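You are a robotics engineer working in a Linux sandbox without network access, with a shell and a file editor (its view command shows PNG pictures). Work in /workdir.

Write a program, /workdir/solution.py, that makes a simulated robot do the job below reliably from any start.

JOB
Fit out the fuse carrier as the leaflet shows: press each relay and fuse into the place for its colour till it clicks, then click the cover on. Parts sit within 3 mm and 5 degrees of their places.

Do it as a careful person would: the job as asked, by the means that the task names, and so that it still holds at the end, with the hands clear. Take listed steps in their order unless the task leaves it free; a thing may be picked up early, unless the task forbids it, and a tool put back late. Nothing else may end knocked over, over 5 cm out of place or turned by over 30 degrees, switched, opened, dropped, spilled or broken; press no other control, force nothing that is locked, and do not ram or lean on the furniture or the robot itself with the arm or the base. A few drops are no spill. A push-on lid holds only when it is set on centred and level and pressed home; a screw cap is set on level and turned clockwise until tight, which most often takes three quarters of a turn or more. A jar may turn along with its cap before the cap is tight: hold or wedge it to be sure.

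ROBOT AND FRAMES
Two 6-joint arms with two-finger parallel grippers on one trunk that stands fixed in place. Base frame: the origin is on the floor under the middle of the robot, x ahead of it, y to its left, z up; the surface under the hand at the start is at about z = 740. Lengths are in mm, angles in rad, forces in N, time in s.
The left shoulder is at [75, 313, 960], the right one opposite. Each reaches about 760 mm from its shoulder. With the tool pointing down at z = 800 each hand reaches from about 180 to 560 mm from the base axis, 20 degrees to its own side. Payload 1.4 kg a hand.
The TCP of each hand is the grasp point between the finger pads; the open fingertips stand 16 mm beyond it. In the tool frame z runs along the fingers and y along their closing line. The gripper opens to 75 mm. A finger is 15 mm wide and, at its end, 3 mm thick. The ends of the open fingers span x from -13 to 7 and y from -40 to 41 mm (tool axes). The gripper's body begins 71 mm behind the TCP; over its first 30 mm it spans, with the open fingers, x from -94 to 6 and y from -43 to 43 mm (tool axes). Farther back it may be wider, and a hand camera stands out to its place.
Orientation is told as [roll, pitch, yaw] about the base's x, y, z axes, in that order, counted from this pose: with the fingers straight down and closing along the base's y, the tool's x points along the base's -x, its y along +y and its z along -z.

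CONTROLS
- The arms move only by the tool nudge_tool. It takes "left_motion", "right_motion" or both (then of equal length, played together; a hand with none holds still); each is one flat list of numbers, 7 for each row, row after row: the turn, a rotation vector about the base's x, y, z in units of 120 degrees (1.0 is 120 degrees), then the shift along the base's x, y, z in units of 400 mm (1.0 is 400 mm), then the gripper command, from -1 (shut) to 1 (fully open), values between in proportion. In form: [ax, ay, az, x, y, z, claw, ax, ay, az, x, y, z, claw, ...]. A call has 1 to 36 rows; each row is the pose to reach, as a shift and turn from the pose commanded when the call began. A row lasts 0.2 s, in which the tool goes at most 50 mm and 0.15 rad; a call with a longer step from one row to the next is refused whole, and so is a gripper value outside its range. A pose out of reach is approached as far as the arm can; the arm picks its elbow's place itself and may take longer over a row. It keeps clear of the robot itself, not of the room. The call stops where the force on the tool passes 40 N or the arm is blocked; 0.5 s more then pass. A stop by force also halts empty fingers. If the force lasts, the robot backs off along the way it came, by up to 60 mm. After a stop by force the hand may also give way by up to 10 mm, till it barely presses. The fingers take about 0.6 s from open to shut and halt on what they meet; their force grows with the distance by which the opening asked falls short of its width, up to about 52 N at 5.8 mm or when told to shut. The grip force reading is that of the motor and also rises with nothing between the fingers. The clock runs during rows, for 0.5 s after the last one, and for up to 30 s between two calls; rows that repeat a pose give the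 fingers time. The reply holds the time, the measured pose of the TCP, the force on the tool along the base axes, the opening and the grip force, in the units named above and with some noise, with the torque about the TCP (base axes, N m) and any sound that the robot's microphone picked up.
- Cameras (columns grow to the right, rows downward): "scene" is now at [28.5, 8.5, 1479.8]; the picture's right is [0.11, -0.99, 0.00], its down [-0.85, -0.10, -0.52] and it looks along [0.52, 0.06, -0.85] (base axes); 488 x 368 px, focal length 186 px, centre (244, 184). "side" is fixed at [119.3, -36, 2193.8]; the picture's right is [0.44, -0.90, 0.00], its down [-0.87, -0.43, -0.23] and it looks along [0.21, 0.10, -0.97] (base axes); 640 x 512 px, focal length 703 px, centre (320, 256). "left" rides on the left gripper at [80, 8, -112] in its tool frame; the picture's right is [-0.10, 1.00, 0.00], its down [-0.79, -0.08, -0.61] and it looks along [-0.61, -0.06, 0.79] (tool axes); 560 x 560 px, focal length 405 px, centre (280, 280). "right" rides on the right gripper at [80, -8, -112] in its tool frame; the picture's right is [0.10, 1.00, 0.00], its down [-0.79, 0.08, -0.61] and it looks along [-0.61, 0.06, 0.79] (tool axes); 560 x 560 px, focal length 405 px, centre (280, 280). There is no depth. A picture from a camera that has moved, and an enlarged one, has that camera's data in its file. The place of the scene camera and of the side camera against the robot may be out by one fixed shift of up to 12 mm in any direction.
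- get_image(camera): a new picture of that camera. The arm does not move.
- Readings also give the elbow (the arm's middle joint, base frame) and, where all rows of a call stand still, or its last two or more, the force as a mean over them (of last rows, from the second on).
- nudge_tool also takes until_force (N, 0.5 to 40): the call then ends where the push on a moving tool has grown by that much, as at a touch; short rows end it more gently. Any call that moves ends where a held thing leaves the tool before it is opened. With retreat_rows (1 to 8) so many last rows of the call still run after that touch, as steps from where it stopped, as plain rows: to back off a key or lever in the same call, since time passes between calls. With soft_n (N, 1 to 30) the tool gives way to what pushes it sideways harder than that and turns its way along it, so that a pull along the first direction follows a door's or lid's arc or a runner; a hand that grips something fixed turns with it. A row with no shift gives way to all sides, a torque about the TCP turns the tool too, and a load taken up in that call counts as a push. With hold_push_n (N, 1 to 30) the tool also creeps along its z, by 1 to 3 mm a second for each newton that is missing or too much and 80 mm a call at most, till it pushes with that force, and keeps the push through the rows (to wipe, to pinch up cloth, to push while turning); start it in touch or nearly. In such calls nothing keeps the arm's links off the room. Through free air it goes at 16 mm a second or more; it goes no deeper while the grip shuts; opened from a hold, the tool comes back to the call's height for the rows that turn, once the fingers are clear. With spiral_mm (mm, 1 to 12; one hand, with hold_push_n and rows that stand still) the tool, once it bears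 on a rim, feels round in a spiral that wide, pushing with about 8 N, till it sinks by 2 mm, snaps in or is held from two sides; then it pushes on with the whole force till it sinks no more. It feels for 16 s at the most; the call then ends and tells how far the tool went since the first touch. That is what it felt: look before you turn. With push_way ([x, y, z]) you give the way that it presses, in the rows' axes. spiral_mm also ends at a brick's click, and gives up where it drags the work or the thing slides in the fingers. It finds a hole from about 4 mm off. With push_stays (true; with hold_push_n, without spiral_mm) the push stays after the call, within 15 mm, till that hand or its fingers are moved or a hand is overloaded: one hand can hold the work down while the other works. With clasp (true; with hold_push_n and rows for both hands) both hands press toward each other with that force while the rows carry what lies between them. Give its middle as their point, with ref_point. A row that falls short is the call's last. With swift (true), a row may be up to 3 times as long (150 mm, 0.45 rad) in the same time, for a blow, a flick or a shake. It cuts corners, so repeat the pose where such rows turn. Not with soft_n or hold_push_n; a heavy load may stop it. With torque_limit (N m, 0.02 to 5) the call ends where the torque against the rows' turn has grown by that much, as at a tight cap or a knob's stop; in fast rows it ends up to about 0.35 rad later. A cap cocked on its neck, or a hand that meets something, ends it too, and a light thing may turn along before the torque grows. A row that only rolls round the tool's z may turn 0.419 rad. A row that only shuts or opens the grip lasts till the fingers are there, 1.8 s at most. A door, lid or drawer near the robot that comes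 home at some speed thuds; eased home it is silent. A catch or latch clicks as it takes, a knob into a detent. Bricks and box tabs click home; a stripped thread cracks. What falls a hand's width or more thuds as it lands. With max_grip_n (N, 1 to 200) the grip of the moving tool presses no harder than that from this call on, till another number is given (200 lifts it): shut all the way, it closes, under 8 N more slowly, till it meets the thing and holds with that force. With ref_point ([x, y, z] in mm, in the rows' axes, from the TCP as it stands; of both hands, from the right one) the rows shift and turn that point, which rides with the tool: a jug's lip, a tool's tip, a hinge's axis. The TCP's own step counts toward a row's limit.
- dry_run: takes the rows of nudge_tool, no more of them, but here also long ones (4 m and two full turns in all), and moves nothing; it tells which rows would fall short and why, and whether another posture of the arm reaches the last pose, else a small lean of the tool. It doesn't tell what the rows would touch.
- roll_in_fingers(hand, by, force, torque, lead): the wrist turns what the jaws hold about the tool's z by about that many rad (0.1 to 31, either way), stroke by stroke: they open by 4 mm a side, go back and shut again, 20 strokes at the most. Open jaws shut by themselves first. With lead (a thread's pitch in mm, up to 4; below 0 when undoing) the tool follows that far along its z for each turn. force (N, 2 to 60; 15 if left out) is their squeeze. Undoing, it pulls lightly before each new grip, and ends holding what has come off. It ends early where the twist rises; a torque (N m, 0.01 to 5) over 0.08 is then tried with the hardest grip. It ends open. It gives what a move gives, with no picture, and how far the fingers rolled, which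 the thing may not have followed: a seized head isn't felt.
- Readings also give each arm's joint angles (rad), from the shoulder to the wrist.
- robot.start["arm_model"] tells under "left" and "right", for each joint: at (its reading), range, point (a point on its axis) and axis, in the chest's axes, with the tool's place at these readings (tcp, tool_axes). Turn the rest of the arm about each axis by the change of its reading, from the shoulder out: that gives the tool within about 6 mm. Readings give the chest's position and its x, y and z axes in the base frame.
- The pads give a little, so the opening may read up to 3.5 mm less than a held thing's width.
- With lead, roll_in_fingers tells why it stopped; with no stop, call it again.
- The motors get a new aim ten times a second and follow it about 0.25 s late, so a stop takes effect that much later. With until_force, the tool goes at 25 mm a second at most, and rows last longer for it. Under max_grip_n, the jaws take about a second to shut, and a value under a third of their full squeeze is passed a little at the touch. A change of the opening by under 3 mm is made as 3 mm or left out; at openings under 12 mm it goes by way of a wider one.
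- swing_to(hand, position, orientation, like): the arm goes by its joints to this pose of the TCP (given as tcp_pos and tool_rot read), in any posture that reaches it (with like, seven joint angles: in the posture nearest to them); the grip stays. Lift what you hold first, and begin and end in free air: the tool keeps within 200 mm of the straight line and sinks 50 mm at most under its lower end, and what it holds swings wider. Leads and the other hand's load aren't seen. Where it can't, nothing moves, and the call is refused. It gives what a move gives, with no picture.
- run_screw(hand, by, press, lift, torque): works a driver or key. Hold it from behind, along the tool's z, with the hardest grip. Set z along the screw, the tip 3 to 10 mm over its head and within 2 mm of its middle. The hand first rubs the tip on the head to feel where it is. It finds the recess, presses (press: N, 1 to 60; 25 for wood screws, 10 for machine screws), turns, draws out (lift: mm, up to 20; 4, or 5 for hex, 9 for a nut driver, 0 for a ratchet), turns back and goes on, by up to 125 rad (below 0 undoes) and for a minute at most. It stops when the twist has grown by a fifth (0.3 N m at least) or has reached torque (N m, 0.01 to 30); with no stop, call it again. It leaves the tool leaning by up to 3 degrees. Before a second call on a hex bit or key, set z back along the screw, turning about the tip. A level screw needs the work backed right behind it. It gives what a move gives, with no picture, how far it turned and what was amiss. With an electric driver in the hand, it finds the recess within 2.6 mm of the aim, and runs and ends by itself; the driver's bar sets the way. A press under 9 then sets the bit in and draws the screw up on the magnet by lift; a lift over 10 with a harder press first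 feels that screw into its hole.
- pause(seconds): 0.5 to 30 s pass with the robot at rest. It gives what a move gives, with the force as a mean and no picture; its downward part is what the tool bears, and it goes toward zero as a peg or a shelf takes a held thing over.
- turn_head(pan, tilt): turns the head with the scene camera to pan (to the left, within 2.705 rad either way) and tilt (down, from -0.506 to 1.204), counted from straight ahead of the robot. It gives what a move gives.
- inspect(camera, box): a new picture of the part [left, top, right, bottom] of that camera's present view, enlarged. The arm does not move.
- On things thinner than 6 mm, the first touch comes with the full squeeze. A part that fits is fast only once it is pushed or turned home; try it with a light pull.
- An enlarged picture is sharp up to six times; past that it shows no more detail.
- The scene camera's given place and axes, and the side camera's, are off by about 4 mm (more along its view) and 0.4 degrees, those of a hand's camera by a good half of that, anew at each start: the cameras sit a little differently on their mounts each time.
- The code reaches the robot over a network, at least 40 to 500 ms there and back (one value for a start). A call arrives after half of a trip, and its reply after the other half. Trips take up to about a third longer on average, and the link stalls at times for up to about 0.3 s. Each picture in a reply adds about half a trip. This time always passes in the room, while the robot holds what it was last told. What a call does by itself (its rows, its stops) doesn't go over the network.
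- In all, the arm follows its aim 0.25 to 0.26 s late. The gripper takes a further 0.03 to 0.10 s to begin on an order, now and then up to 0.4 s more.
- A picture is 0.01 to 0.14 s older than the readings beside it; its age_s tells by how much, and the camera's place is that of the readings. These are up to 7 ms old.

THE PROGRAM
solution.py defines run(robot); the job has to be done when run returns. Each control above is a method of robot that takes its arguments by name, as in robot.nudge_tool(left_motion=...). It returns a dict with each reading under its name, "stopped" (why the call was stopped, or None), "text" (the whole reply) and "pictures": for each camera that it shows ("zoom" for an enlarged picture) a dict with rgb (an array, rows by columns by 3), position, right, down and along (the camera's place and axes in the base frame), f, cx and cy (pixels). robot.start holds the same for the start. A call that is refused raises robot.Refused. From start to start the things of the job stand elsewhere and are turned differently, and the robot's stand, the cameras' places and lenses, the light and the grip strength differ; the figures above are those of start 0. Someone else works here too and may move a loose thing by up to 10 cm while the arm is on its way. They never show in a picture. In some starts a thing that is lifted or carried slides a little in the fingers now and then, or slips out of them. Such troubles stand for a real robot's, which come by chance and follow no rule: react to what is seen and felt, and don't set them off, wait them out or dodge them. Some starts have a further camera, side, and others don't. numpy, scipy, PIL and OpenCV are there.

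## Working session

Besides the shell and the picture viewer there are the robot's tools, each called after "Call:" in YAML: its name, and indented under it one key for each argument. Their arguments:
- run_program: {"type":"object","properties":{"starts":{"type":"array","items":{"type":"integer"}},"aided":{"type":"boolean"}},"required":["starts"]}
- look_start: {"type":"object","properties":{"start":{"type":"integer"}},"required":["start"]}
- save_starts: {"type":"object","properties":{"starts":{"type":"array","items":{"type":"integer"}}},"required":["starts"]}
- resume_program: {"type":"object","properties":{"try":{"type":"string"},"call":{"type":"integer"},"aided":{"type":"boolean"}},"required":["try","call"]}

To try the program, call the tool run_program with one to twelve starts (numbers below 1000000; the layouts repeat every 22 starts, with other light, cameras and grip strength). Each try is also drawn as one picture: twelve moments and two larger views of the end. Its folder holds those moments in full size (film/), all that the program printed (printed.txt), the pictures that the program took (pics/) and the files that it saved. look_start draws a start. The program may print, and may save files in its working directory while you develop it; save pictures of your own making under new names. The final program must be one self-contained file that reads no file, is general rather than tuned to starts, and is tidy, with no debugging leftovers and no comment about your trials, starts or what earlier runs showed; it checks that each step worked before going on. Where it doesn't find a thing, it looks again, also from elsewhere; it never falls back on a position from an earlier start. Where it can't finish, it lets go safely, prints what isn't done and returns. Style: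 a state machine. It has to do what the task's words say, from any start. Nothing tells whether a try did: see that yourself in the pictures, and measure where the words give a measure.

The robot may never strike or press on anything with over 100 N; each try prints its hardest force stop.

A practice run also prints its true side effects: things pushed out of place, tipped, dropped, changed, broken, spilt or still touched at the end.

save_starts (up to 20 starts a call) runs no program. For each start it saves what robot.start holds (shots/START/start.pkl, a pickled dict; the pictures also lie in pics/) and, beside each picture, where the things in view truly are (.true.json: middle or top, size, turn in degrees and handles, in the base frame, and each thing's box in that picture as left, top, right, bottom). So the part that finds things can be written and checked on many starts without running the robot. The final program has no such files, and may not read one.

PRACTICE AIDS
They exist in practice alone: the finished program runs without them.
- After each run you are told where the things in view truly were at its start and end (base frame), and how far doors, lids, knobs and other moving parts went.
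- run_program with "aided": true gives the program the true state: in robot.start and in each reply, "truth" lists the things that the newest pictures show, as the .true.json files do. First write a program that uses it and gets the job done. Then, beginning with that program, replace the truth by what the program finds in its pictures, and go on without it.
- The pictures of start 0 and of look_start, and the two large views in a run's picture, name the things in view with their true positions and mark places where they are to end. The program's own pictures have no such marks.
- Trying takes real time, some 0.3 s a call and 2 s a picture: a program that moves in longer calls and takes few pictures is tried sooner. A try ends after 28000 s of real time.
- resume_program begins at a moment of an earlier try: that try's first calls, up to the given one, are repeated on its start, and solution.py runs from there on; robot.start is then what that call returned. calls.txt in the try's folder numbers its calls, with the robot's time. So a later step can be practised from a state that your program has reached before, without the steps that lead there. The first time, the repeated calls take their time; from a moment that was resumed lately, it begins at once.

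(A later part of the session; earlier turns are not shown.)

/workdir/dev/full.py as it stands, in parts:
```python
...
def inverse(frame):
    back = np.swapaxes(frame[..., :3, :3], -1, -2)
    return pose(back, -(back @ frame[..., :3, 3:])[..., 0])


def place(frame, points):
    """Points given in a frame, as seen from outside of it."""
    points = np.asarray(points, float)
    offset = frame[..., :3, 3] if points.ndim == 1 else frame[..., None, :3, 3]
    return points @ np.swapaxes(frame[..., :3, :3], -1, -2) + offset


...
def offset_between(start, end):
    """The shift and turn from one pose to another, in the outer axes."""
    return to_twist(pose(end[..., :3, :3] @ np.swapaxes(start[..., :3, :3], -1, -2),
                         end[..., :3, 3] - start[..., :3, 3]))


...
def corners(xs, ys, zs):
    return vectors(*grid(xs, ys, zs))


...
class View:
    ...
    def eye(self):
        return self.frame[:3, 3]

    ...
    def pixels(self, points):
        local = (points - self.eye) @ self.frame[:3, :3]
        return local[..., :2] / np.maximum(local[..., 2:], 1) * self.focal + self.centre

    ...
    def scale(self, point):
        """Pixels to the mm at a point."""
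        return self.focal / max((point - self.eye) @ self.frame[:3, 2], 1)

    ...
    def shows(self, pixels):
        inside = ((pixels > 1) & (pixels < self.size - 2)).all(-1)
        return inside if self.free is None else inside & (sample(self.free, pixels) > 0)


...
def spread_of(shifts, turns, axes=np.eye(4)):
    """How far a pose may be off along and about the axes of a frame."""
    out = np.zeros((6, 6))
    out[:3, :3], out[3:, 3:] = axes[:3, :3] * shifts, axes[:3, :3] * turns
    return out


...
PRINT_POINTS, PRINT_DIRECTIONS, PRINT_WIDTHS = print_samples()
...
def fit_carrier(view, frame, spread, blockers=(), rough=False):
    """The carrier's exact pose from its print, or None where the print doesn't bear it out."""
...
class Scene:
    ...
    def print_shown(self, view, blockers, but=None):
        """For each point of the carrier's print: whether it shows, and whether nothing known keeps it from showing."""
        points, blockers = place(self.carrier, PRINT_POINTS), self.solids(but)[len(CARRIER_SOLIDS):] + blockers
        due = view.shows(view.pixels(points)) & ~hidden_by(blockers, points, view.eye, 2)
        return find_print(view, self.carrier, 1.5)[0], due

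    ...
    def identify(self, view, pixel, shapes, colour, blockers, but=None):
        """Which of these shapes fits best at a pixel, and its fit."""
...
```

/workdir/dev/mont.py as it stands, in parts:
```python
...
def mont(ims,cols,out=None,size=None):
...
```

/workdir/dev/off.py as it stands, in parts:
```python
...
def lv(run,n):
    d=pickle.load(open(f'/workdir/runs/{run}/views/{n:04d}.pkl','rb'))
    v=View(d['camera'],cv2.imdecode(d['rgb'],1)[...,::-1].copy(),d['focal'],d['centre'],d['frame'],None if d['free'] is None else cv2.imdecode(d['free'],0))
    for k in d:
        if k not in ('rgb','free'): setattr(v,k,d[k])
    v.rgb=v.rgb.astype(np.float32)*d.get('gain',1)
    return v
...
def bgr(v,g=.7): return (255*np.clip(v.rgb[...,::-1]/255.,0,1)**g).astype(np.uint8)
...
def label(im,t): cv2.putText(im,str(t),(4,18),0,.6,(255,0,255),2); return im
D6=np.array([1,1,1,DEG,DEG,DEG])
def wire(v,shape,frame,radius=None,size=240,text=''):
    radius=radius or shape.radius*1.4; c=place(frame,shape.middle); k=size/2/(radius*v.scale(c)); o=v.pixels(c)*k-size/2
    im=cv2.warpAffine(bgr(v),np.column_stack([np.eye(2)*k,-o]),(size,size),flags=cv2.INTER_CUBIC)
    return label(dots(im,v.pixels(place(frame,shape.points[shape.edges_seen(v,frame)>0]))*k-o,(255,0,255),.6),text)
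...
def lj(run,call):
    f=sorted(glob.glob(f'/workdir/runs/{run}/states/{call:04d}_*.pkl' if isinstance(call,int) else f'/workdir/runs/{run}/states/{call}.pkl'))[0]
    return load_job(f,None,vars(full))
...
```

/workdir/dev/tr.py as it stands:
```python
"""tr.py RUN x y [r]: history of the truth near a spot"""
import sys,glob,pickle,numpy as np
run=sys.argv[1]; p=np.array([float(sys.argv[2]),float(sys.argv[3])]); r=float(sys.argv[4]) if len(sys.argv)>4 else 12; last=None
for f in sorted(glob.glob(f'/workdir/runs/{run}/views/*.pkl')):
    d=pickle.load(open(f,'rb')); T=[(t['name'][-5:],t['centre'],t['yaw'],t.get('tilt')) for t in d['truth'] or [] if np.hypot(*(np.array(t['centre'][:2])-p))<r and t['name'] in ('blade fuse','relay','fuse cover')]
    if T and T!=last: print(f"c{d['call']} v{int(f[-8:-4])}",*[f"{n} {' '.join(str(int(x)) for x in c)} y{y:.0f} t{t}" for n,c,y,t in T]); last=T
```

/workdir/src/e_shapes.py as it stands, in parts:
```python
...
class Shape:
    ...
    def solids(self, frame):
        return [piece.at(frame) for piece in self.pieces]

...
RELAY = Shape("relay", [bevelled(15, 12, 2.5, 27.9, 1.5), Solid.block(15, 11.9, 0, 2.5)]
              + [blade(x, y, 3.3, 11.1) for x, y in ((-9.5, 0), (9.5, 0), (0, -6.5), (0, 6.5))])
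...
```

```bash
cd /workdir && cat src/d_carrier.py src/f_sight.py
```

```text
# ------------------------------------------------------------- the carrier
# Its frame lies in the middle of its top, x from F1 to F8 and y toward the relays.

CARRIER_HEIGHT = 40.0
CARRIER_HALF = np.array([125.0, 58.5])
RELAY_PITCH, FUSE_PITCH = 56.0, 28.0
RELAY_PLACES = vectors(RELAY_PITCH * (np.arange(4) - 1.5), 26.5)
FUSE_PLACES = vectors(FUSE_PITCH * (np.arange(8) - 3.5), -26.5)


def printed_strokes():
    """The straight white strokes on the carrier: x0, y0, x1, y1 and width."""
    def outline(x, y):
        return [(-x, -y, x, -y, 0.8), (-x, y, x, y, 0.8), (-x, -y, -x, y, 0.8), (x, -y, x, y, 0.8)]

    letter_k = [(-6.15, 16.6, -6.15, 25.2, 1.8)]
    letter_f = [(-5.74, -28.5, -5.74, -20.0, 1.8), (-4.7, -20.2, -0.3, -20.2, 1.4), (-4.7, -24.2, -0.5, -24.2, 1.4)]
    marks = [(RELAY_PLACES, outline(15.8, 12.8) + letter_k), (FUSE_PLACES, outline(5.33, 15.35) + letter_f)]
    return np.vstack([np.array(strokes) + (x, y, x, y, 0) for places, strokes in marks for x, y, _ in places])


def print_samples():
    """Points along the strokes, with each stroke's direction and width."""
    rows = []
    for x0, y0, x1, y1, width in printed_strokes():
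        start, run = vectors(x0, y0), vectors(x1 - x0, y1 - y0)
        count = max(1, int(length(run) / 2.5))
        rows += [np.r_[start + run * (i + 0.5) / count, unit(run), width] for i in range(count)]
    rows = np.array(rows)
    return rows[:, :3], rows[:, 3:6], rows[:, 6]


def print_template():
    """The carrier's top at one pixel to the mm."""
    image = np.zeros((112 * 4, 244 * 4), np.float32)
    for x0, y0, x1, y1, width in np.round((printed_strokes() + (122, 56, 122, 56, 0)) * 4).astype(int):
        cv2.line(image, (x0, y0), (x1, y1), 1, width)
    return blur(cv2.resize(image, (244, 112), interpolation=cv2.INTER_AREA), 1.3)


PRINT_POINTS, PRINT_DIRECTIONS, PRINT_WIDTHS = print_samples()
PRINT_SIDEWAYS = np.cross(PRINT_DIRECTIONS, EZ)
PRINT_TEMPLATE = print_template()


def match_carrier(view, frame, reach):
    """Slide the print over the picture, up to `reach` mm from a guess; gives a better guess."""
    half = np.array([122, 56]) + reach
    x, y = np.meshgrid(*(np.arange(-h, h, 0.5) + 0.25 for h in half))
    pixels = view.pixels(place(frame, vectors(x, y)))
    white = np.log(sample(view.rgb.min(-1).astype(np.float32), pixels) + 20)
    ridges = np.minimum(white - cv2.morphologyEx(white, cv2.MORPH_OPEN, np.ones((9, 9))), 0.45)
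    seen = view.shows(pixels)
    layers = np.dstack([ridges * seen, seen]).astype(np.float32)
    layers = blur(cv2.resize(layers, tuple(2 * half), interpolation=cv2.INTER_AREA), 1)
    template = PRINT_TEMPLATE - PRINT_TEMPLATE.mean()
    steps = np.arange(-(reach // 10), reach // 10 + 1)
    best = (-np.inf, None, None)
    for yaw, scale in itertools.product(2 * DEG * steps, 1 + 0.015 * steps[steps % 2 == 0]):
        linear = turn(2, yaw)[:2, :2] * scale
        warp = np.column_stack([linear, half - 0.5 - linear @ (half - 0.5)])
        ridges, shown = cv2.split(cv2.warpAffine(
            layers, warp, tuple(2 * half), flags=cv2.INTER_LINEAR | cv2.WARP_INVERSE_MAP))
        agreement, energy, expected = (
            cv2.matchTemplate(a, b, cv2.TM_CCORR)
            for a, b in ((ridges, template), (ridges ** 2, np.ones_like(template)), (shown, template ** 2)))
        _, top, _, corner = cv2.minMaxLoc(agreement / np.sqrt((energy + 5) * (expected + 20)))
        if top > best[0]:
            best = (top, linear, linear @ (np.array(corner) - reach))
    points = PRINT_POINTS[::5]
    found = view.pixels(place(frame, vectors(*(points[:, :2] @ best[1].T + best[2]).T)))

    def errors(twist):
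        return np.r_[(view.pixels(place(frame @ from_twist(twist), points)) - found).ravel(), twist[3:5] * 150]

    return frame @ from_twist(least_squares(errors, np.zeros(6)).x)


def find_print(view, frame, reach):
    """Which of the print's points show within `reach` mm to either side of where they should be, and how far off."""
    steps = np.arange(-reach - 2, reach + 2.01, 0.1)
    pixels = view.pixels(place(frame, PRINT_POINTS[:, None] + steps[:, None] * PRINT_SIDEWAYS[:, None]))
    profile = cv2.GaussianBlur(sample(view.rgb.min(-1).astype(np.float32), pixels), (21, 1), 3.5)
    flanks = np.where(PRINT_WIDTHS[:, None] > 1, np.maximum(profile[:, 2:-38], profile[:, 38:-2]),
                      np.maximum(profile[:, 8:-32], profile[:, 32:-8]))
    ridge = profile[:, 20:-20] - flanks
    peak, rows = ridge.argmax(1), np.arange(len(ridge))
    height = ridge[rows, peak]
    good = view.shows(pixels).all(1) & (height > 8) & (peak > 0) & (peak < ridge.shape[1] - 1)
    window = np.arange(-15, 16)
    crest = profile[rows[:, None], peak[:, None] + 20 + window] - (profile[rows, peak + 20] - 0.6 * height)[:, None]
    crest = np.maximum(crest, 1e-6)
    return good, steps[peak + 20] + 0.1 * (crest @ window) / crest.sum(1)


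def match_print(view, frame, reach, hidden):
    good, offsets = find_print(view, frame, reach)
    good &= ~hidden
    found, normals = across(view, place(frame, PRINT_POINTS + offsets[:, None] * PRINT_SIDEWAYS),
                            PRINT_DIRECTIONS @ frame[:3, :3].T)
    return Matches(view, PRINT_POINTS[good], found[good], normals[good], np.ones(good.sum()))


def fit_carrier(view, frame, spread, blockers=(), rough=False):
    """The carrier's exact pose from its print, or None where the print doesn't bear it out."""
    def support(candidate):
        return (np.abs(match_print(view, candidate, 1, hidden).misses(candidate)) < 0.3).sum()

    expected = frame
    hidden = hidden_by(blockers, place(frame, PRINT_POINTS), view.eye)
    for reach in (4, 4, 3, 2, 1.5, 1):
        matches = match_print(view, frame, reach, hidden)
        if len(matches.points) < 25:
            return None
        frame = fit_pose(frame, [matches], 0.35 * reach, expected, spread)
    visible = (view.shows(view.pixels(place(frame, PRINT_POINTS))) & ~hidden).sum()
    trace("  carrier", view.camera, support(frame), visible, offset_between(expected, frame) / [1, 1, 1, DEG, DEG, DEG])
    if support(frame) < max(25, (0.4 if rough else 0.35) * visible):
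        return None
    if rough:   # the print repeats, so a fit from a rough guess may be a whole relay's place out
        rivals = [frame @ shift(EX * way * RELAY_PITCH) for way in (-1, 1)]
        rival = max((fit_pose(r, [match_print(view, r, 1.5, hidden)], 0.5, r, spread) for r in rivals), key=support)
        frame = rival if support(rival) > 1.1 * support(frame) else frame
    return frame


def carrier_guesses(view, table):
    """Poses of the places that are dark and full of fine white print, best first."""
    x, y = np.meshgrid(np.arange(200, 900, 2.0), np.arange(-640, 640, 2.0))
    pixels = view.pixels(vectors(x, y, table + CARRIER_HEIGHT))
    grey = np.log(sample(view.rgb.max(-1).astype(np.float32), pixels) + 20)
    ground = cv2.morphologyEx(grey, cv2.MORPH_OPEN, np.ones((5, 5)))
    seen = view.shows(pixels)
    dark = np.clip((np.median(grey[seen]) - ground) / 0.25 - 1, 0, 1) * seen
    printed = (dark * np.minimum(blur((grey - ground) * dark, 5), 0.06))[::2, ::2]
    x, y = x[::2, ::2], y[::2, ::2]
    offsets = vectors(*np.meshgrid(np.arange(-140, 141, 4.0), np.arange(-140, 141, 4.0)))
    yaws = np.arange(-180, 0, 3) * DEG
    tops = [(abs(place(turn(2, -yaw), offsets)[..., :2]) < CARRIER_HALF).all(-1) for yaw in yaws]
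    scores = np.array([cv2.filter2D(printed, -1, top / top.sum(), borderType=cv2.BORDER_CONSTANT) for top in tops])
    for _ in range(4):
        k, row, column = np.unravel_index(scores.argmax(), scores.shape)
        yield shift((x[row, column], y[row, column], table + CARRIER_HEIGHT)) @ turn(2, yaws[k])
        scores[:, np.hypot(x - x[row, column], y - y[row, column]) < 60] = -np.inf
# ------------------------------------------------------- recognising things
# Pictures are balanced so that the table has TABLE_COLOUR.

TABLE_COLOUR = np.array([180.0, 169.0, 144.0])
HUES = {"red": (2, 11, 0.3), "orange": (21, 8, 0.3), "yellow": (49, 9, 0.4), "green": (131, 35, 0.25),
        "blue": (222, 35, 0.33), "wood": (33, 5.5, 0.32)}   # hue and its tolerance in degrees, least saturation
BRIGHT_COLOURS = ("red", "orange", "yellow", "green", "blue")


def likeness(rgb, colour):
    """How much each pixel looks like a colour, from 0 to 1."""
    def above(value, limit, softness):
        return np.clip(0.5 + (value - limit) / softness, 0, 1)

    hue, saturation, value = cv2.split(cv2.cvtColor(np.float32(rgb / TABLE_COLOUR[0]), cv2.COLOR_RGB2HSV))
    warmth = (rgb[..., 0] - rgb[..., 2]) / (rgb.max(-1) + 1)
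    if colour == "black":
        glossy = 0.75 * above(0.07, warmth, 0.06) * above(0.9, value, 0.1)
        return np.maximum(above(0.47, value, 0.15), glossy) * above(0.38, saturation, 0.1)
    if colour == "dark":
        return above(0.55, value, 0.15) * above(0.38, saturation, 0.1)
    if colour == "paper":
        return above(0.14, warmth, 0.05) * above(value, 0.55, 0.1) * above(0.2, saturation, 0.1)
    if colour == "table":
        return above(warmth, 0.14, 0.05) * above(0.32, saturation, 0.06) * above(value, 0.45, 0.1)
    middle, tolerance, least = HUES[colour]
    return (above(tolerance, abs((hue - middle + 180) % 360 - 180), 3) * above(saturation, least, 0.1)
            * above(value, 0.16, 0.08))


def blobs(view, mask, least, most, point):
    """The middles of a mask's patches whose areas, in mm2 near a point's level, lie in a range."""
    _, _, boxes, middles = cv2.connectedComponentsWithStats(mask.astype(np.uint8))
    areas = [area / view.scale(view.on_level(middle, point[2])) ** 2 if area > 5 else 0
             for area, middle in zip(boxes[1:, 4], middles[1:])]
    return [middles[1 + i] for i in np.argsort(areas)[::-1] if least < areas[i] < most]


@dataclass
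class Fit:
    """A pose found in a picture."""
    frame: np.ndarray
    score: float     # for ranking rival poses in the same picture
    support: float   # the share of the edges that were found
    fill: float      # the share of the body that has its colour
    shown: float     # the share of the edges that aren't hidden


def best_of(fits):
    return max(fits, key=lambda fit: fit.score)


class Patch:
    """The part of a picture round one thing, made ready for matching a shape."""

    def __init__(self, view, point, radius, colour, blockers, pixels=170):
        self.source = view, point, radius, colour
        self.view = view = view.around(point, radius, pixels / radius)
        self.scale = view.scale(point)
        self.grain = 1 / min(self.scale, self.source[0].scale(point))   # the finest detail, in mm
        self.blockers = [solid for solid in blockers if view.outline([solid]).any()]
        known = view.outline(self.blockers) > 0
        self.own = likeness(blur(view.rgb, 0.7), colour)
        foreign = 1 - likeness(blur(view.rgb, 0.7), "table")
        self.layers = np.log(view.rgb + 25) / 0.08
        self.judged = (view.free > 0) & ~known
        if colour in HUES:
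            self.judged |= (view.free > 0) & (self.own > 0.5)
            self.layers = np.dstack([self.layers, 3 * self.own])
            foreign = np.clip(foreign - self.own, 0, 1)
        self.votes = np.dstack([2 * self.own - 1, foreign - 0.5]) * self.judged[..., None]

    def match(self, shape, frame, reach):
        """Look for each of a shape's edges up to `reach` mm to either side of where it should be."""
        view, worth = self.view, shape.edges_seen(self.view, frame)
        seen = np.flatnonzero(worth)
        points = place(frame, shape.points[seen])
        seen = seen[view.shows(view.pixels(points)) & ~hidden_by(self.blockers, points, view.eye, 0)]
        pixels, normals = across(view, place(frame, shape.points[seen]), shape.directions[seen] @ frame[:3, :3].T)
        span = max(reach, 1.5 * self.grain) * self.scale
        count = int(np.clip(span / 0.5, 3, 16))
        offsets = np.arange(-count - 1, count + 2) * span / count
        spots = pixels[:, None] + offsets[:, None] * normals[:, None]
        stride = normals[:, None] * max(span / count, 0.9 * self.grain * self.scale)
        contrast = length(sample(self.layers, spots + stride) - sample(self.layers, spots - stride))
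        before, here, after = contrast[:, :-2], contrast[:, 1:-1], contrast[:, 2:]
        strength = here ** 2 / (here ** 2 + 1) * ((here >= before) & (here > after))
        peak = (strength * here ** 0.2 * np.exp(-0.7 * (offsets[1:-1] / span) ** 2)).argmax(1)
        before, here, after, strength = (a[np.arange(len(peak)), peak] for a in (before, here, after, strength))
        between = np.clip((after - before) / np.maximum(4 * here - 2 * before - 2 * after, 1e-6), -0.5, 0.5)
        found = pixels + normals * (offsets[peak + 1] + between * span / count)[:, None]
        return Matches(view, shape.points[seen], found, normals, worth[seen] * strength, worth[seen])

    def regions(self, shape, frame):
        """Masks of a shape's body and of the rest of it."""
        body = self.view.outline([shape.body.at(frame)])
        return np.dstack([body, self.view.outline(shape.solids(frame)[1:]) & ~body])

    def judge(self, shape, frame, slack=0.3):
        slack = max(slack, 0.6 * self.grain, 0.006 * shape.radius)
        matches = self.match(shape, frame, 2.5 * slack)
        found = (matches.weights * np.exp(-0.5 * (matches.misses(frame) / slack) ** 2)).sum()
        worth, regions = matches.worth.sum(), self.regions(shape, frame)
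        score = (found - 0.4 * worth) + (regions * self.votes).sum() / (2 * shape.spacing * self.scale) ** 2
        body, doubt = (regions[..., 0] > 0) & self.judged, 0.03 * regions[..., 0].sum() + 1
        return Fit(frame, score, found / (worth + 1), (self.own[body].sum() + 0.45 * doubt) / (body.sum() + doubt),
                   worth / shape.edges_seen(self.view, frame).sum())

    def refine(self, shape, frame, spread, reach, expected=None):
        """Draw a pose onto the edges, looking less and less far for them."""
        expected = frame if expected is None else expected
        for step in np.geomspace(reach, max(0.45, 1.5 * self.grain), 6):
            frame = fit_pose(frame, [self.match(shape, frame, step)], 0.35 * step, expected, spread)
        return self.judge(shape, frame)

    def choose(self, shape, expected, rivals, spread, reach, most):
        """The best fit from an expected pose and from the most promising of its rivals."""
        rivals = sorted(rivals, key=lambda frame: -self.judge(shape, frame, reach / 2).score)[:most]
        return best_of(self.refine(shape, frame, spread, reach) for frame in [expected] + rivals)

    def slide(self, shape, frames, level):
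        """Slide each pose over the picture, on its level or at its distance; gives the best places, best first."""
        view = self.view
        slopes = [cv2.Sobel(self.layers, -1, dx, 1 - dx) / 4 for dx in (1, 0)]
        edges = ((slopes[0] + 1j * slopes[1]) ** 2).sum(-1)
        edges *= view.free / (abs(edges) + 6)
        image = np.dstack([self.votes / (2 * shape.spacing * self.scale) ** 2, edges.real, edges.imag]).astype(np.float32)
        found = []
        for frame in frames:
            worth = shape.edges_seen(view, frame)
            seen = worth > 0
            pixels, normals = across(view, place(frame, shape.points[seen]), shape.directions[seen] @ frame[:3, :3].T)
            columns, rows = np.clip(np.round(pixels).astype(int), 0, view.size - 1).T
            drawn = np.zeros_like(edges)
            np.add.at(drawn, (rows, columns), worth[seen] * (normals @ (1, 1j)) ** 2)
            template = np.dstack([self.regions(shape, frame), drawn.real, drawn.imag]).astype(np.float32)
            scores = cv2.matchTemplate(image, template[rows.min():rows.max() + 1, columns.min():columns.max() + 1],
                                       cv2.TM_CCORR)
            _, top, _, corner = cv2.minMaxLoc(scores)
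            middle = place(frame, shape.middle)
            pixel = view.pixels(middle) + corner - (columns.min(), rows.min())
            moved_to = view.on_level(pixel, middle[2]) if level else view.eye + view.rays(pixel) * length(middle - view.eye)
            found.append((top - 0.35 * worth.sum(), shift(moved_to - middle) @ frame))
        return [frame for _, frame in sorted(found, key=lambda pair: -pair[0])]

    def search(self, shape, frames, spread, level=True):
        """The best fit that can be reached from any of these poses."""
        coarse = Patch(*self.source, self.blockers, pixels=40)
        return best_of(self.refine(shape, frame, spread, 2.5 * coarse.grain) for frame in coarse.slide(shape, frames, level)[:8])


def lying_poses(shape, view, pixel, level, leaning=False):
    """All the ways in which a thing may lie on a level with its body at a pixel."""
    rests = list(RESTS.get(shape, [np.eye(4)]))
    if leaning:
        rests += [turn(axis, angle * DEG) @ rests[0] for axis in (0, 1) for angle in (-40, -18, 18, 40)]
    frames = []
    for rest in rests:
        yaws = np.arange(0, 180 if abs(rest[2, 2]) > 0.99 else 360, 12 if shape in RESTS else 5) * DEG
        if shape is LEAFLET:
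            yaws = heading(view.rays(pixel)) + np.arange(-135, -44, 5) * DEG
        for frame in shape.resting(turn(2, yaws) @ rest, level):
            middle = place(frame, shape.middle)
            frames.append(shift(view.on_level(pixel, middle[2]) - middle) @ frame)
    return frames


def read_plan(view, leaflet):
    """The colours that the leaflet's picture from above gives to K1..K4 and F1..F8."""
    expected = leaflet @ PLAN_ON_LEAFLET
    patch = Patch(view, expected[:3, 3], 100, "dark", [])
    fit = best_of(patch.refine(PLAN, expected @ shift(start), spread_of((10, 10, 8), 0.02, expected), 5)
                  for start in corners((-7, 0, 7), (-7, 0, 7), 0))
    maps = np.dstack([likeness(blur(patch.view.rgb, 0.7), colour) for colour in BRIGHT_COLOURS])
    colours = []
    for spot in np.vstack([RELAY_PLACES, FUSE_PLACES]):
        area = (spot + corners(np.arange(-8, 9), np.arange(-9, 10, 3), 0)) * PLAN_SCALE
        shares = sample(maps, patch.view.pixels(place(fit.frame, area))).mean(0)
        colours.append(BRIGHT_COLOURS[shares.argmax()] if shares.max() > 0.12 else "black")
    trace("leaflet", fit.support, fit.fill, colours)
    return colours if fit.support > 0.5 and "black" not in colours[len(RELAY_PLACES):] else None
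```

```bash
cd /workdir && awk '{c=substr($1,2)+0} c>=200 && c<=420' runs/033_start22/log.txt | grep -v -E "  path|  carrier|stops so far|settle" | cut -c1-170 | head -90; ls runs/033_start22/states | head -40 | tr '\n' ' '
```

```text
c201 v50 252s   at grasp [ 1.55 -0.49 0.01 -0.28 -0.22 0.18] [0.2 0. 0.8] 0.55
c203 v50 255s STATE DECIDE K1 t=356
c204 v51 256s   hold left 29.10 0.76 0.96 0.92 [ 0.96 -0.12 -0.32 -0.17 -0.02 0.22]
c204 v51 256s   held [0] [-52.48] [0.9] [ 0.19 -1.63 14.46] 1.53
c204 v51 256s STATE SET_IN K1 t=356
c208 v52 264s   hold left 29.10 0.79 0.94 0.92 [ 0.03 -0.06 -0.42 0.16 -0.02 0.03]
c213 v53 271s   landed 1.67 [ 1.09 -0.82 9.43] [-0.2 0.3 1.1]
c214 v53 273s   borne 4.79 [ 1.23 -0.82 6.31] [-3. -0.3 4.2]
c214 v53 273s STATE PRESS K1 t=375
c215 v53 279s   TEXT heard: snap
c215 v53 279s   push 22.00 1 [ 1.56 0.57 0.79 0.04 -0.37 0.51] [-6.4 0.1 6.6]
c217 v53 280s STATE CHECK K1 t=384
c219 v55 282s   sits K1 True 0.52 1.00 1.00 [ 0.19 0.04 -0.09 0.39 -0.67 0.91]
c219 v55 282s STATE CHOOSE K1 t=384
c234 v57 291s   no relay black [443.57 235.91 792.39] 16.79 0.62 0.78 0.96
c234 v57 291s STATE APPROACH K2 t=390
c234 v57 291s   reach right yellow [559.91 -64.91 752.39] 42.00 [-112.5]
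c237 v58 295s   examined 46.10 0.79 0.47 1.00
c237 v58 295s   seen 0.79 0.47 1.00 [ 1.19 -2.73 -1.47 -1.19 -0.53 0.64] -1.78
c237 v58 295s STATE GRASP K2 t=403
c239 v58 297s   at grasp [-0.56 -0.54 -0.22 0.08 0.08 -0.07] [-2.2 -1. 0.2] -0.05
c241 v58 299s STATE DECIDE K2 t=412
c242 v59 300s   hold right 29.10 0.78 0.32 0.89 [1.46 0.3 0.2 0.01 0.02 0.32]
c242 v59 300s   held [0] [-112.43] [0.81] [-0.23 -0.41 14.28] inf
c242 v59 300s STATE PUT_DOWN K2 t=412
c242 v59 300s   put down -0.10 0.43 1.01
c246 v59 308s   laid [-0.28 -1.17 -1.88 -0.24 0.24 -0.22] [ 344.59 -112.49 752.39]
c248 v59 309s STATE APPROACH K2 t=426
c248 v59 309s   reach right yellow [340. -98. 752.39] 42.00 [97.5]
c251 v60 313s   examined 112.08 0.83 0.97 1.00
c251 v60 313s   seen 0.83 0.97 1.00 [ 0.63 -3.21 -1.62 0.04 -0.47 0.4 ] -1.75
c251 v60 313s STATE GRASP K2 t=432
c255 v60 316s   at grasp [ 0.47 -0.62 0.63 -0. 0.05 0.03] [-0.5 -0.5 1. ] 0.72
c257 v60 318s STATE DECIDE K2 t=443
c258 v61 319s   hold right 29.00 0.82 0.95 0.87 [ 1.92 0.15 -1.35 0.03 -0.01 -0.11]
c258 v61 319s   held [0] [97.52] [0.74] [ 0.13 -1.95 10.41] inf
c258 v61 320s   handover 0.96 [0.27 0.27 0.29]
c258 v61 320s STATE HAND_OVER K2 t=443
c263 v62 331s   hold right 29.00 0.86 0.96 0.86 [-0.37 0.09 0.81 0.02 -0. -0.06]
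c264 v63 332s   taker sees 0.89 0.96 0.66 [ 1.62 2.09 3.07 0.09 -0.01 -0.07]
c268 v64 336s   taker sees 0.90 0.97 0.63 [-1.53 -2.16 0.61 -0. -0.06 -0.13]
c276 v64 346s STATE DECIDE K2 t=475
c277 v65 347s   hold left 23.00 0.87 0.94 0.85 [-0.48 -0.2 0.33 -0.07 -0. 0.01]
c277 v65 347s   held [1] [-22.77] [0.86] [-1.12 -0.22 14.86] 0.37
c277 v65 347s STATE SET_IN K2 t=475
c281 v66 353s   hold left 23.00 0.90 0.92 0.85 [-0.1 0.01 0.11 0.09 -0.01 0.04]
c285 v67 357s   landed 2.44 [ 0.39 -0.72 8.66] [-0.7 0.3 1.6]
c286 v67 359s   borne 5.55 [-0.02 -1. 5.55] [-1. 0.2 2.5]
c286 v67 359s STATE PRESS K2 t=491
c287 v67 364s   TEXT heard: snap
c287 v67 364s   push 22.00 1 [-0.1 -0.86 -0.44 -0.07 -0.09 -0.08] [-1. 0.8 2.7]
c289 v67 365s STATE CHECK K2 t=500
c291 v69 367s   sits K2 True 0.85 0.92 0.99 [ 0.05 -0.05 -0.11 -0.34 -0.2 0.14]
c291 v69 367s STATE CHOOSE K2 t=500
c306 v71 376s STATE SEARCH K3 t=506
c312 v73 384s   found relay blue [627.42 107.26 752.39] 105.80 0.75 0.88 1.00
c333 v78 408s   no fuse orange [ 512.01 -237.84 774.89] -9.56 0.49 0.28 1.00
c350 v83 425s   no relay black [133.63 402.34 752.39] 73.01 0.47 0.98 0.50
c382 v91 456s SETBACK no black relay is to be seen
c382 v91 456s STATE RECOVER K3 t=671
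c382 v91 456s STATE CHECK K3 t=671
c385 v92 459s   sits K3 False 0.54 0.00 1.00 [-0. 0.01 -0. 1.96 -2.46 0.19]
c385 v92 459s STATE CHOOSE K3 t=677
c398 v94 466s   no relay black [443.56 235.93 792.39] 16.17 0.62 0.78 0.95
c398 v94 466s STATE SEARCH K3 t=677
0103_READ_LEAFLET.pkl 0104_CHOOSE.pkl 0117_APPROACH.pkl 0120_GRASP.pkl 0124_DECIDE.pkl 0125_HAND_OVER.pkl 0141_DECIDE.pkl 0142_SET_IN.pkl 0146_RECOVER.pkl 0147_CHECK.pkl 0152_PRESS_AGAIN.pkl 0161_CHECK.pkl 0166_CHOOSE.pkl 0179_APPROACH.pkl 0182_GRASP.pkl 0186_DECIDE.pkl 0187_PUT_DOWN.pkl 0193_APPROACH.pkl 0198_GRASP.pkl 0203_DECIDE.pkl 0204_SET_IN.pkl 0214_PRESS.pkl 0217_CHECK.pkl 0219_CHOOSE.pkl 0234_APPROACH.pkl 0237_GRASP.pkl 0241_DECIDE.pkl 0242_PUT_DOWN.pkl 0248_APPROACH.pkl 0251_GRASP.pkl 0257_DECIDE.pkl 0258_HAND_OVER.pkl 0276_DECIDE.pkl 0277_SET_IN.pkl 0286_PRESS.pkl 0289_CHECK.pkl 0291_CHOOSE.pkl 0306_SEARCH.pkl 0382_CHECK.pkl 0382_RECOVER.pkl 
```

```bash
cd /workdir/dev && awk '{c=substr($1,2)+0} c>=142 && c<=180' ../runs/033_start22/log.txt | grep -v -E "  path|stops so far|settle" | cut -c1-170; python tr.py 033_start22 440 225 40; cat > y1.py <<'E'
from off import *
run='033_start22'
ims=[]
c=np.array([435,228,792.])
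for n in [57]+list(range(72,92)):
    v=lv(run,n)
    if v.shows(v.pixels(c)):
        radius=45; size=300; k=size/2/(radius*v.scale(c)); o=v.pixels(c)*k-size/2
        im=cv2.warpAffine(bgr(v),np.column_stack([np.eye(2)*k,-o]),(size,size),flags=cv2.INTER_CUBIC)
        ims.append(label(im,f'{n} {v.camera} {v.scale(c):.1f}'))
cv2.imwrite('/tmp/a.png',mont(ims[:12],4))
E
python y1.py; cat mont.py
```

```text
c142 v39 188s   hold left 23.00 0.86 0.97 0.82 [-0.93 -0.24 -0.12 0.05 -0. -0.12]
c142 v39 188s   held [1] [-14.87] [0.93] [ 1.37 -0.22 13.58] 0.21
c142 v39 188s STATE SET_IN K1 t=251
c146 v39 194s SETBACK INJECTED
c146 v39 194s STATE RECOVER K1 t=260
c147 v39 194s STATE CHECK K1 t=261
c148 v40 195s   carrier left 319 356 [-0.42 0.65 -0.19 -0.03 0.08 0.02]
c149 v41 196s   sits K1 False 0.43 1.00 1.00 [-0.12 0.29 8.55 -2.17 -1.47 -1.02]
c152 v42 198s   sits K1 False 0.36 0.63 1.00 [ 0. -0. -0.18 -0.15 -0.17 0.15]
c152 v42 199s STATE PRESS_AGAIN K1 t=268
c157 v42 206s   push 22.00 0 [ 0.01 -1.17 2.55 -0.3 0.08 -0.13] [0.3 0.9 2.3]
c158 v42 210s   push 32.00 0 [ 0.14 -0.97 2.5 -0.26 -0.06 -0.03] [ 0.2 -0.1 2.7]
c159 v42 213s   stopped left stopped in row 16 (left hand): the force on the tool passed its limit at 40 N (the readings are from after the stop); the commanded pose is n
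c159 v42 213s   push 42.00 0 [-8.2 -2.19 1.67 -0.79 1.73 -0.16] [-0.1 -0.4 4.4]
c161 v42 214s STATE CHECK K1 t=295
c162 v43 215s   carrier left 144 146 [ 0.09 0.39 0.07 0.01 0.16 -0.06]
c163 v44 216s   sits K1 False 0.46 0.60 1.00 [-0.19 -0.04 8.29 0.57 0.01 0.08]
c166 v45 218s   sits K1 False 0.34 0.67 1.00 [ 0. -0. -0.22 0.04 0.19 0.27]
c166 v45 218s STATE CHOOSE K1 t=301
c179 v47 225s   no relay black [479.55 223.49 806.69] 27.86 0.67 1.00 0.99
c179 v47 225s STATE APPROACH K1 t=301
c179 v47 225s   reach right black [ 473.82 -359.45 752.39] 42.00 [-97.5]
c148 v40 relay 477 220 799 y104 t0
c218 v54 relay 476 229 789 y105 t1 relay 435 228 792 y124 t90
import sys,cv2,numpy as np
def mont(ims,cols,out=None,size=None):
    if size: ims=[cv2.resize(i,size,interpolation=cv2.INTER_AREA if size[0]<i.shape[1] else cv2.INTER_CUBIC) for i in ims]
    h=max(i.shape[0] for i in ims);w=max(i.shape[1] for i in ims)
    rows=(len(ims)+cols-1)//cols
    M=np.zeros((rows*h,cols*w,3),np.uint8)
    for k,i in enumerate(ims):
        M[k//cols*h:k//cols*h+i.shape[0],k%cols*w:k%cols*w+i.shape[1]]=i
    if out: cv2.imwrite(out,M)
    return M
if __name__=='__main__':
    mont([cv2.imread(f) for f in sys.argv[3:]],int(sys.argv[2]),sys.argv[1])
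```

View /tmp/a.png

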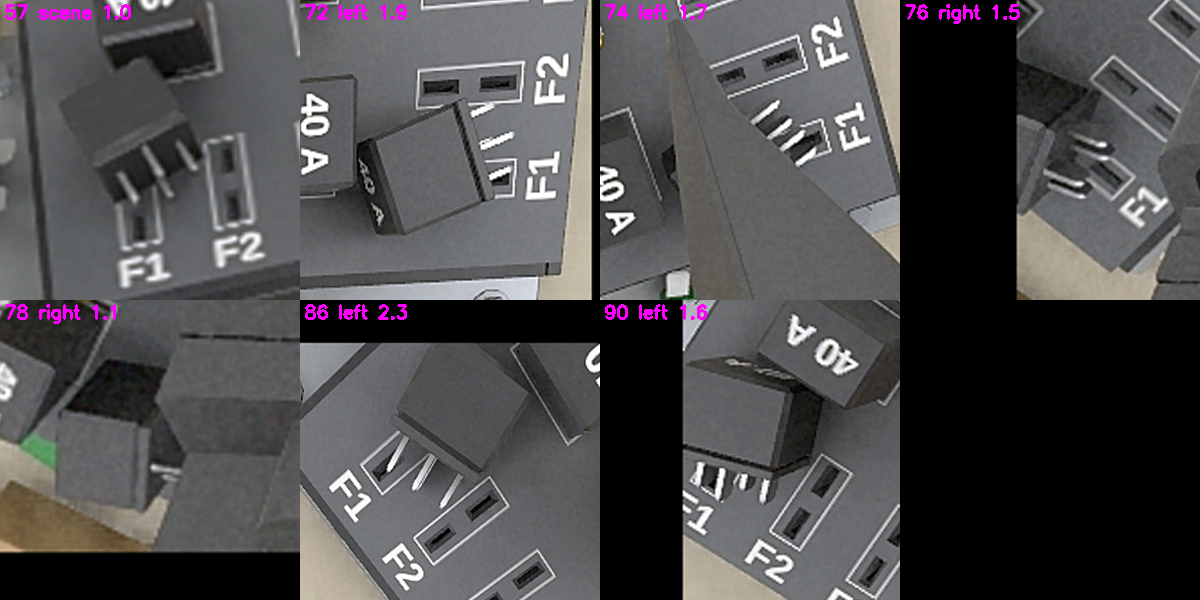

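```bash
cd /workdir/dev && cat > y2.py <<'E'
from off import *
run='033_start22'
job=lj(run,'0306_SEARCH'); sc=job.scene
c=np.array([435,228,792.]); ims=[]
spots=corners(np.arange(-120,121,4),np.arange(-56,65,4),0); near=cdist(spots,PRINT_POINTS)<16
for n in [57,71,72,86,90]:
    v=lv(run,n)
    bl=sc.solids()[2:]
    t=time.time(); seen=fit_carrier(v,sc.carrier,spread_of(4,.01),bl); t=time.time()-t
    if seen is not None: v.frame=sc.carrier@inverse(seen)@v.frame
    shown,due=sc.print_shown(v,[])
    s=near@(due*np.where(shown,-.5,1))
    print(n,t,None if seen is None else offset_between(sc.carrier,seen)/D6,s.max(),place(sc.carrier,spots[s.argmax()]))
    for px in (v.pixels(c),):
        t=time.time();sh,f=sc.identify(v,px,[RELAY],'black',[])
        print('   ',place(f.frame,RELAY.middle),f.frame[:3,2],np.array([f.score,f.support,f.fill,f.shown]),time.time()-t)
        ims.append(wire(v,RELAY,f.frame,40,300,n))
cv2.imwrite('/tmp/a.png',mont(ims,5))
E
python y2.py; cat ../src/e_shapes.py
```

```text
57 0.4191703796386719 [-0.1  -0.01  0.2   0.03 -0.05  0.04] 10.0 [431.66 245.63 780.39]
    [444.38 236.35 791.2 ] [ 0.84  0.54 -0.08] [18.13  0.64  0.78  0.96] 0.8235757350921631
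71 0.41774439811706543 [-0.1  -0.01  0.2   0.03 -0.05  0.04] 10.0 [431.66 245.63 780.39]
    [443.8  236.01 792.15] [ 0.84  0.54 -0.01] [11.71  0.59  0.78  0.94] 0.8507101535797119
72 0.11792850494384766 [ 0.16  0.76  0.33 -0.05  0.07 -0.03] 22.0 [428.79 240.75 780.39]
    [443.33 235.81 792.28] [ 0.83  0.56 -0.  ] [25.94  0.75  1.    0.98] 0.7903122901916504
86 0.11818742752075195 [-0.97  1.22 -0.14  0.2   0.3  -0.06] 19.0 [447.98  55.62 780.39]
    [442.71 236.9  792.15] [ 0.83  0.56 -0.01] [14.51  0.63  1.    0.88] 0.7712786197662354
90 0.11936450004577637 [ 0.16  0.24  0.07 -0.05 -0.01  0.  ] 27.0 [450.23 126.47 780.39]
    [478.97 232.98 792.03] [ 0.01 -0.   -1.  ] [12.7   0.64  0.45  0.78] 0.804314136505127
# ------------------------------------------------------ shapes and their edges
# A part's frame lies in the middle of its underside and is upright when the part is seated.

def bevelled(half_x, half_y, low, high, bevel):
    half = np.array([half_x, half_y, (high - low) / 2])
    return Solid.around(np.vstack([CUBE * (half - bevel * (1 - axis)) for axis in np.eye(3)]) + EZ * (low + high) / 2)


def blade(x, y, half_width, reach):
    outline = [corners((-0.5, 0.5), (-half_width, half_width), (0, 1.7 - reach)),
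               corners((-0.3, 0.3), (1.3 - half_width, half_width - 1.3), -reach)]
    return Solid.around(np.vstack(outline) + (x, y, 0))


class Shape:
    """A rigid thing made of convex pieces, with points along their edges. The first piece is its body."""

    def __init__(self, name, pieces, spacing=2.0, clear=()):
        self.name, self.pieces, self.body = name, pieces + list(clear), pieces[0]
        self.opaque, self.spacing = pieces, spacing
        self.corners = np.vstack([piece.corners for piece in self.pieces])
        self.low, self.high = self.body.corners.min(0), self.body.corners.max(0)
        self.middle = (self.low + self.high) / 2
        self.radius = length(self.corners - self.middle).max()
        rows = []
        for index, piece in enumerate(self.pieces):
            hull = ConvexHull(piece.corners)
            for face, neighbours in enumerate(hull.neighbors):
                for corner, other in enumerate(neighbours):
                    sides = hull.equations[[face, other], :3]
                    start, end = piece.corners[np.delete(hull.simplices[face], corner)]
                    count = int(length(end - start) / spacing) if length(end - start) > 3 else 0
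                    if face < other and sides[0] @ sides[1] < 0.95:
                        rows += [np.r_[start + (end - start) * (i + 0.5) / count, unit(end - start), sides.ravel(), index]
                                 for i in range(count)]
        rows = np.array(rows)
        self.points, self.directions = rows[:, :3], rows[:, 3:6]
        self.sides, self.owners = rows[:, 6:12].reshape(-1, 2, 3), rows[:, 12]

    def solids(self, frame):
        return [piece.at(frame) for piece in self.pieces]

    def edges_seen(self, view, frame):
        """What each edge point is worth: most on the outline, less on a crease, nothing where hidden."""
        eye = place(inverse(frame), view.eye)
        sight = unit(eye - self.points)
        facing = (np.einsum("nk,nsk->ns", sight, self.sides) > 0).sum(1)
        worth = np.array([0, 1, 0.3])[facing] * np.sqrt(1.0001 - (sight * self.directions).sum(1) ** 2)
        for index, piece in enumerate(self.opaque[:2]):
            others = np.flatnonzero((worth > 0) & (self.owners != index))
            worth[others[piece.hides(self.points[others], eye, -0.05)]] = 0
        return worth

    def resting(self, frame, level):
        """The same pose, raised or lowered till the thing bears on a level."""
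        return shift(vectors(z=level - place(frame, self.corners)[..., 2].min(-1))) @ frame


FUSE = Shape("fuse", [bevelled(4.5, 14.5, 0, 22, 1.2)] + [blade(0, y, 4.05, 12) for y in (-8.5, 8.5)])
RELAY = Shape("relay", [bevelled(15, 12, 2.5, 27.9, 1.5), Solid.block(15, 11.9, 0, 2.5)]
              + [blade(x, y, 3.3, 11.1) for x, y in ((-9.5, 0), (9.5, 0), (0, -6.5), (0, 6.5))])
COVER = Shape("cover", [bevelled(30, 7, 44.5, 66.7, 1.8)], 4.0, clear=[Solid.block(128.3, 61.3, 0, 44.5)])
RACKS = [Shape("fuse rack", [Solid.block(75, 56, 0, 20)], 6.0), Shape("relay rack", [Solid.block(110, 24, 0, 20)], 6.0)]
PAGE = shift(2 * EZ) @ turn(0, 60 * DEG)   # the leaflet's face, from the middle of its lower edge
LEAFLET = Shape("leaflet", [Solid.around(corners((-210, 210), (0, 300), (-1, 0))).at(PAGE)], 12.0)
LEAFLET_STAND = Solid.around(np.vstack([LEAFLET.corners, corners((-210, 210), (0, 195), 0)]))
PLAN = Shape("plan", [Solid.block(68.5, 30.8, -0.1, 0)], 4.0)   # the leaflet's picture from above
PLAN_ON_LEAFLET, PLAN_SCALE = PAGE @ shift((125.3, 63.6, 0)), 0.443
# The ways in which each thing can lie on a level, the most usual first.
RESTS = {FUSE: [turn(1, np.pi / 2), turn(0, np.pi / 2), turn(0, np.pi), np.eye(4)],
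         RELAY: [turn(0, np.pi / 2), turn(1, np.pi / 2), turn(0, np.pi), np.eye(4)]}
```

View /tmp/a.png

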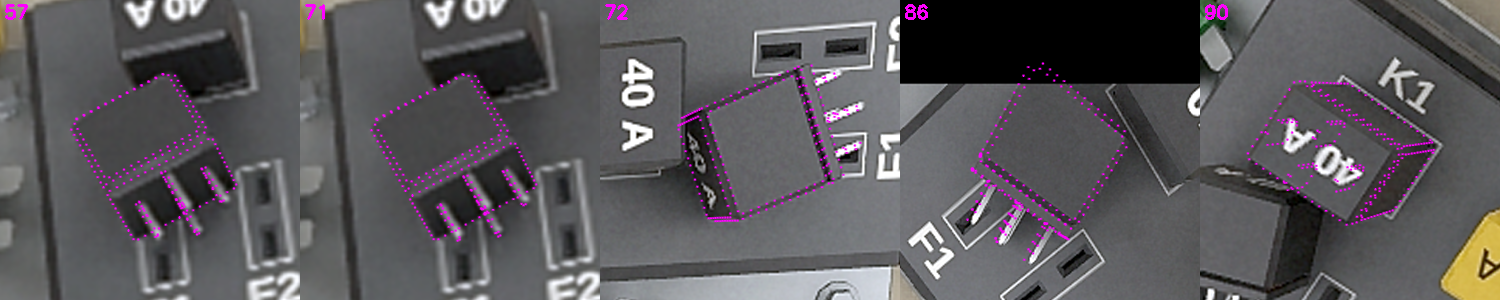

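```bash
cd /workdir/dev && python tr.py 033_start23 488 -19 14 | head -20; grep -n "INJECTED" ../runs/033_start23/log.txt | cut -c1-60; grep -E "STATE|sits|push|SETBACK|seen|at grasp" ../runs/033_start23/log.txt | awk '/F4/{f=1} f' | head -70 | cut -c1-150
```

```text
c944 v188  fuse 488 -18 791 y94 t0
c1085 v213  fuse 490 -23 813 y-86 t1  fuse 488 -18 791 y94 t0
c1106 v219  fuse 491 -23 813 y-86 t1  fuse 488 -18 791 y94 t0
c1113 v221  fuse 490 -23 813 y-86 t1  fuse 488 -18 791 y94 t0
c1120 v223  fuse 491 -23 813 y-86 t0  fuse 488 -18 791 y94 t0
c1133 v225  fuse 488 -18 791 y94 t0
c1196 v237  fuse 495 -13 816 y94 t2  fuse 488 -18 791 y94 t0
c1203 v239  fuse 495 -13 813 y94 t2  fuse 488 -18 791 y94 t0
c1231 v247  fuse 495 -13 813 y95 t1  fuse 488 -18 791 y94 t0
c1246 v249  fuse 488 -18 791 y94 t0
c1306 v259  fuse 493 -13 813 y94 t2  fuse 488 -18 791 y94 t0
c1313 v261  fuse 500 -12 813 y94 t2  fuse 488 -18 791 y94 t0
c1320 v263  fuse 493 -13 813 y94 t2  fuse 488 -18 791 y94 t0
c1327 v265  fuse 496 -13 813 y94 t2  fuse 488 -18 791 y94 t0
c1334 v267  fuse 496 -13 813 y94 t3  fuse 488 -18 791 y94 t0
c1341 v269  fuse 496 -13 813 y94 t2  fuse 488 -18 791 y94 t0
c1356 v271  fuse 488 -18 791 y94 t0
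c1420 v281  fuse 493 -22 825 y94 t1  fuse 488 -18 791 y94 t0
c1427 v283  fuse 494 -23 813 y94 t0  fuse 488 -18 791 y94 t0
c1434 v285  fuse 492 -23 813 y94 t1  fuse 488 -18 791 y94 t0
225:c308 v67 393s SETBACK INJECTED
454:c600 v128 726s SETBACK INJECTED
584:c802 v160 1021s SETBACK INJECTED
681:c942 v187 1171s SETBACK INJECTED
c910 v181 1129s STATE APPROACH F4 t=1438
c913 v182 1132s   seen 0.82 0.96 1.00 [-0.25 4.82 0.51 0.86 -0.07 0.25] 0.31
c913 v182 1132s STATE GRASP F4 t=1451
c916 v182 1135s   at grasp [ 0.71 -0.76 0.63 -0.02 -0.11 -0.14] [0.3 0.1 1. ] 0.64
c918 v182 1137s STATE DECIDE F4 t=1461
c919 v183 1139s STATE HAND_OVER F4 t=1461
c937 v186 1167s STATE DECIDE F4 t=1498
c938 v187 1168s STATE SET_IN F4 t=1498
c942 v187 1171s SETBACK INJECTED
c942 v187 1171s STATE RECOVER F4 t=1504
c943 v187 1172s STATE CHECK F4 t=1505
c945 v189 1173s   sits F4 False 0.41 0.64 1.00 [-0.17 -0.06 5.53 -0.4 -0.27 1.01]
c948 v190 1176s   sits F4 False 0.49 0.71 1.00 [ 0. -0. 4.58 -2.86 -0.1 0.86]
c948 v190 1176s STATE PRESS_AGAIN F4 t=1513
c953 v190 1184s   push 22.00 0 [ 0.43 -0.33 0.65 0.17 -0.26 -0.08] [ 0.3 -0.2 3.3]
c954 v190 1187s   push 32.00 0 [-0.04 -0.41 0.24 0.2 -0.19 -0.03] [-1.3 -1.4 1.3]
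c955 v190 1190s   push 42.00 0 [-0.16 0.15 0.25 0.04 0.03 0.01] [-0.6 0.1 1.7]
c957 v190 1192s STATE CHECK F4 t=1542
c959 v192 1193s   sits F4 False 0.63 0.87 1.00 [ 0.34 0.35 8.58 0.79 0.38 -0.09]
c962 v193 1196s   sits F4 False 0.44 0.70 1.00 [ 0. 0. 3.95 -1.85 0.47 -0.44]
c962 v193 1196s STATE PRESS_AGAIN F4 t=1550
c967 v193 1203s   push 22.00 0 [-0.43 0.71 2.1 -0.06 0.01 0.02] [-1. -0.4 -0.6]
c968 v193 1206s   push 32.00 0 [-3.01 -0.81 -3.49 -0.01 0.22 -0.01] [-0.7 -0.4 3.1]
c969 v193 1209s   push 42.00 0 [-3.56 -0.3 -3.9 -0.08 0.77 0.05] [0.2 0.4 1.9]
c971 v193 1210s STATE CHECK F4 t=1579
c973 v195 1212s   sits F4 False 0.61 0.88 1.00 [-0.08 0.59 8.47 0.81 0.97 0.71]
c976 v196 1215s   sits F4 False 0.48 0.71 1.00 [ 0. 0. 4.75 -2.64 -0.32 0.38]
c976 v196 1215s STATE PRESS_AGAIN F4 t=1587
c984 v196 1226s   push 22.00 0 [-1.61 -1.81 -2.88 -0.21 0.32 -0.16] [-1. -0.6 1. ]
c985 v196 1229s   push 32.00 0 [-1.91 -2.59 -2.33 -0.55 0.79 0.22] [ 1.7 0.7 -0.4]
c986 v196 1233s   push 42.00 0 [-1.93 -2.87 -3. -0.34 0.15 -0.24] [ 1. -0.1 -0.2]
c988 v196 1235s STATE CHECK F4 t=1622
c990 v198 1236s   sits F4 False 0.65 0.88 1.00 [-0.14 0.6 8.71 0.79 0.69 0.64]
c993 v199 1239s   sits F4 False 0.47 0.66 1.00 [-0. 0.01 -1.42 -0.99 -0.04 0.06]
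c993 v199 1239s STATE APPROACH F4 t=1630
c996 v200 1244s   seen 0.72 0.91 1.00 [-6.06 3.44 0.19 -0.29 0.5 -0. ] 36.63
c996 v200 1244s STATE GRASP F4 t=1638
c999 v200 1247s   at grasp [ 2.08 -2.53 1.35 -0.4 -0.54 -0.01] [ 0.2 -0.2 1.3] 0.31
c1003 v200 1252s SETBACK the thing doesn't come up
c1003 v200 1252s STATE RECOVER F4 t=1651
c1005 v200 1254s STATE CHOOSE F4 t=1655
c1023 v202 1268s STATE APPROACH F4 t=1661
c1026 v203 1278s   seen 0.84 0.97 0.74 [ 4.72 8.59 -5.12 17.65 1.74 4.17] 0.07
c1029 v204 1285s   seen 0.75 0.98 0.42 [ 0.94 0.36 -0.6 -2.01 -0.45 -0.55] -1.15
c1029 v204 1285s STATE DRAG F4 t=1688
c1035 v204 1296s STATE CHOOSE F4 t=1707
c1053 v206 1310s STATE APPROACH F4 t=1712
c1056 v207 1315s   seen 0.86 0.93 1.00 [-0.02 0.91 -1.12 0.03 -0.24 0.25] -1.16
c1056 v207 1315s STATE GRASP F4 t=1729
c1061 v207 1319s   at grasp [-0.12 0.69 -0.07 0.07 -0.13 0.05] [-0.3 0.6 0.9] -0.09
c1063 v207 1322s STATE DECIDE F4 t=1742
c1064 v208 1324s STATE HAND_OVER F4 t=1742
c1080 v211 1351s STATE DECIDE F4 t=1775
c1081 v212 1352s STATE SET_IN F4 t=1775
c1126 v224 1434s STATE PUT_DOWN F4 t=1862
c1132 v224 1443s STATE CHECK F4 t=1876
c1134 v226 1444s   sits F4 False 0.00 0.45 0.00 [0. 0. 0. 0. 0. 0.]
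c1137 v227 1448s   sits F4 False 0.51 0.71 1.00 [-0. -0. 5.42 -3.07 -0.96 0.83]
c1137 v227 1448s STATE APPROACH F4 t=1884
c1140 v228 1451s   seen 0.83 0.98 0.86 [ 0.54 -0.45 -0.21 3.17 0.94 -1.13] 33.46
c1140 v228 1451s STATE GRASP F4 t=1890
c1142 v228 1453s   at grasp [-0.74 -2.47 -2.22 -0.24 0.3 0. ] [-0.5 -1.1 0.1] -0.71
c1146 v228 1458s SETBACK the thing doesn't come up
c1146 v228 1458s STATE RECOVER F4 t=1902
c1148 v228 1460s STATE CHOOSE F4 t=1905
c1166 v230 1473s STATE APPROACH F4 t=1912
c1169 v231 1478s   seen 0.84 0.96 1.00 [-2. -0.77 -0.59 -0.22 -0.06 0.52] -0.65
c1169 v231 1478s STATE GRASP F4 t=1930
c1174 v231 1482s   at grasp [-0.45 1.04 -1.17 0.07 0.1 -0.02] [1.3 0.2 0. ] -1.16
c1176 v231 1485s STATE DECIDE F4 t=1943
```

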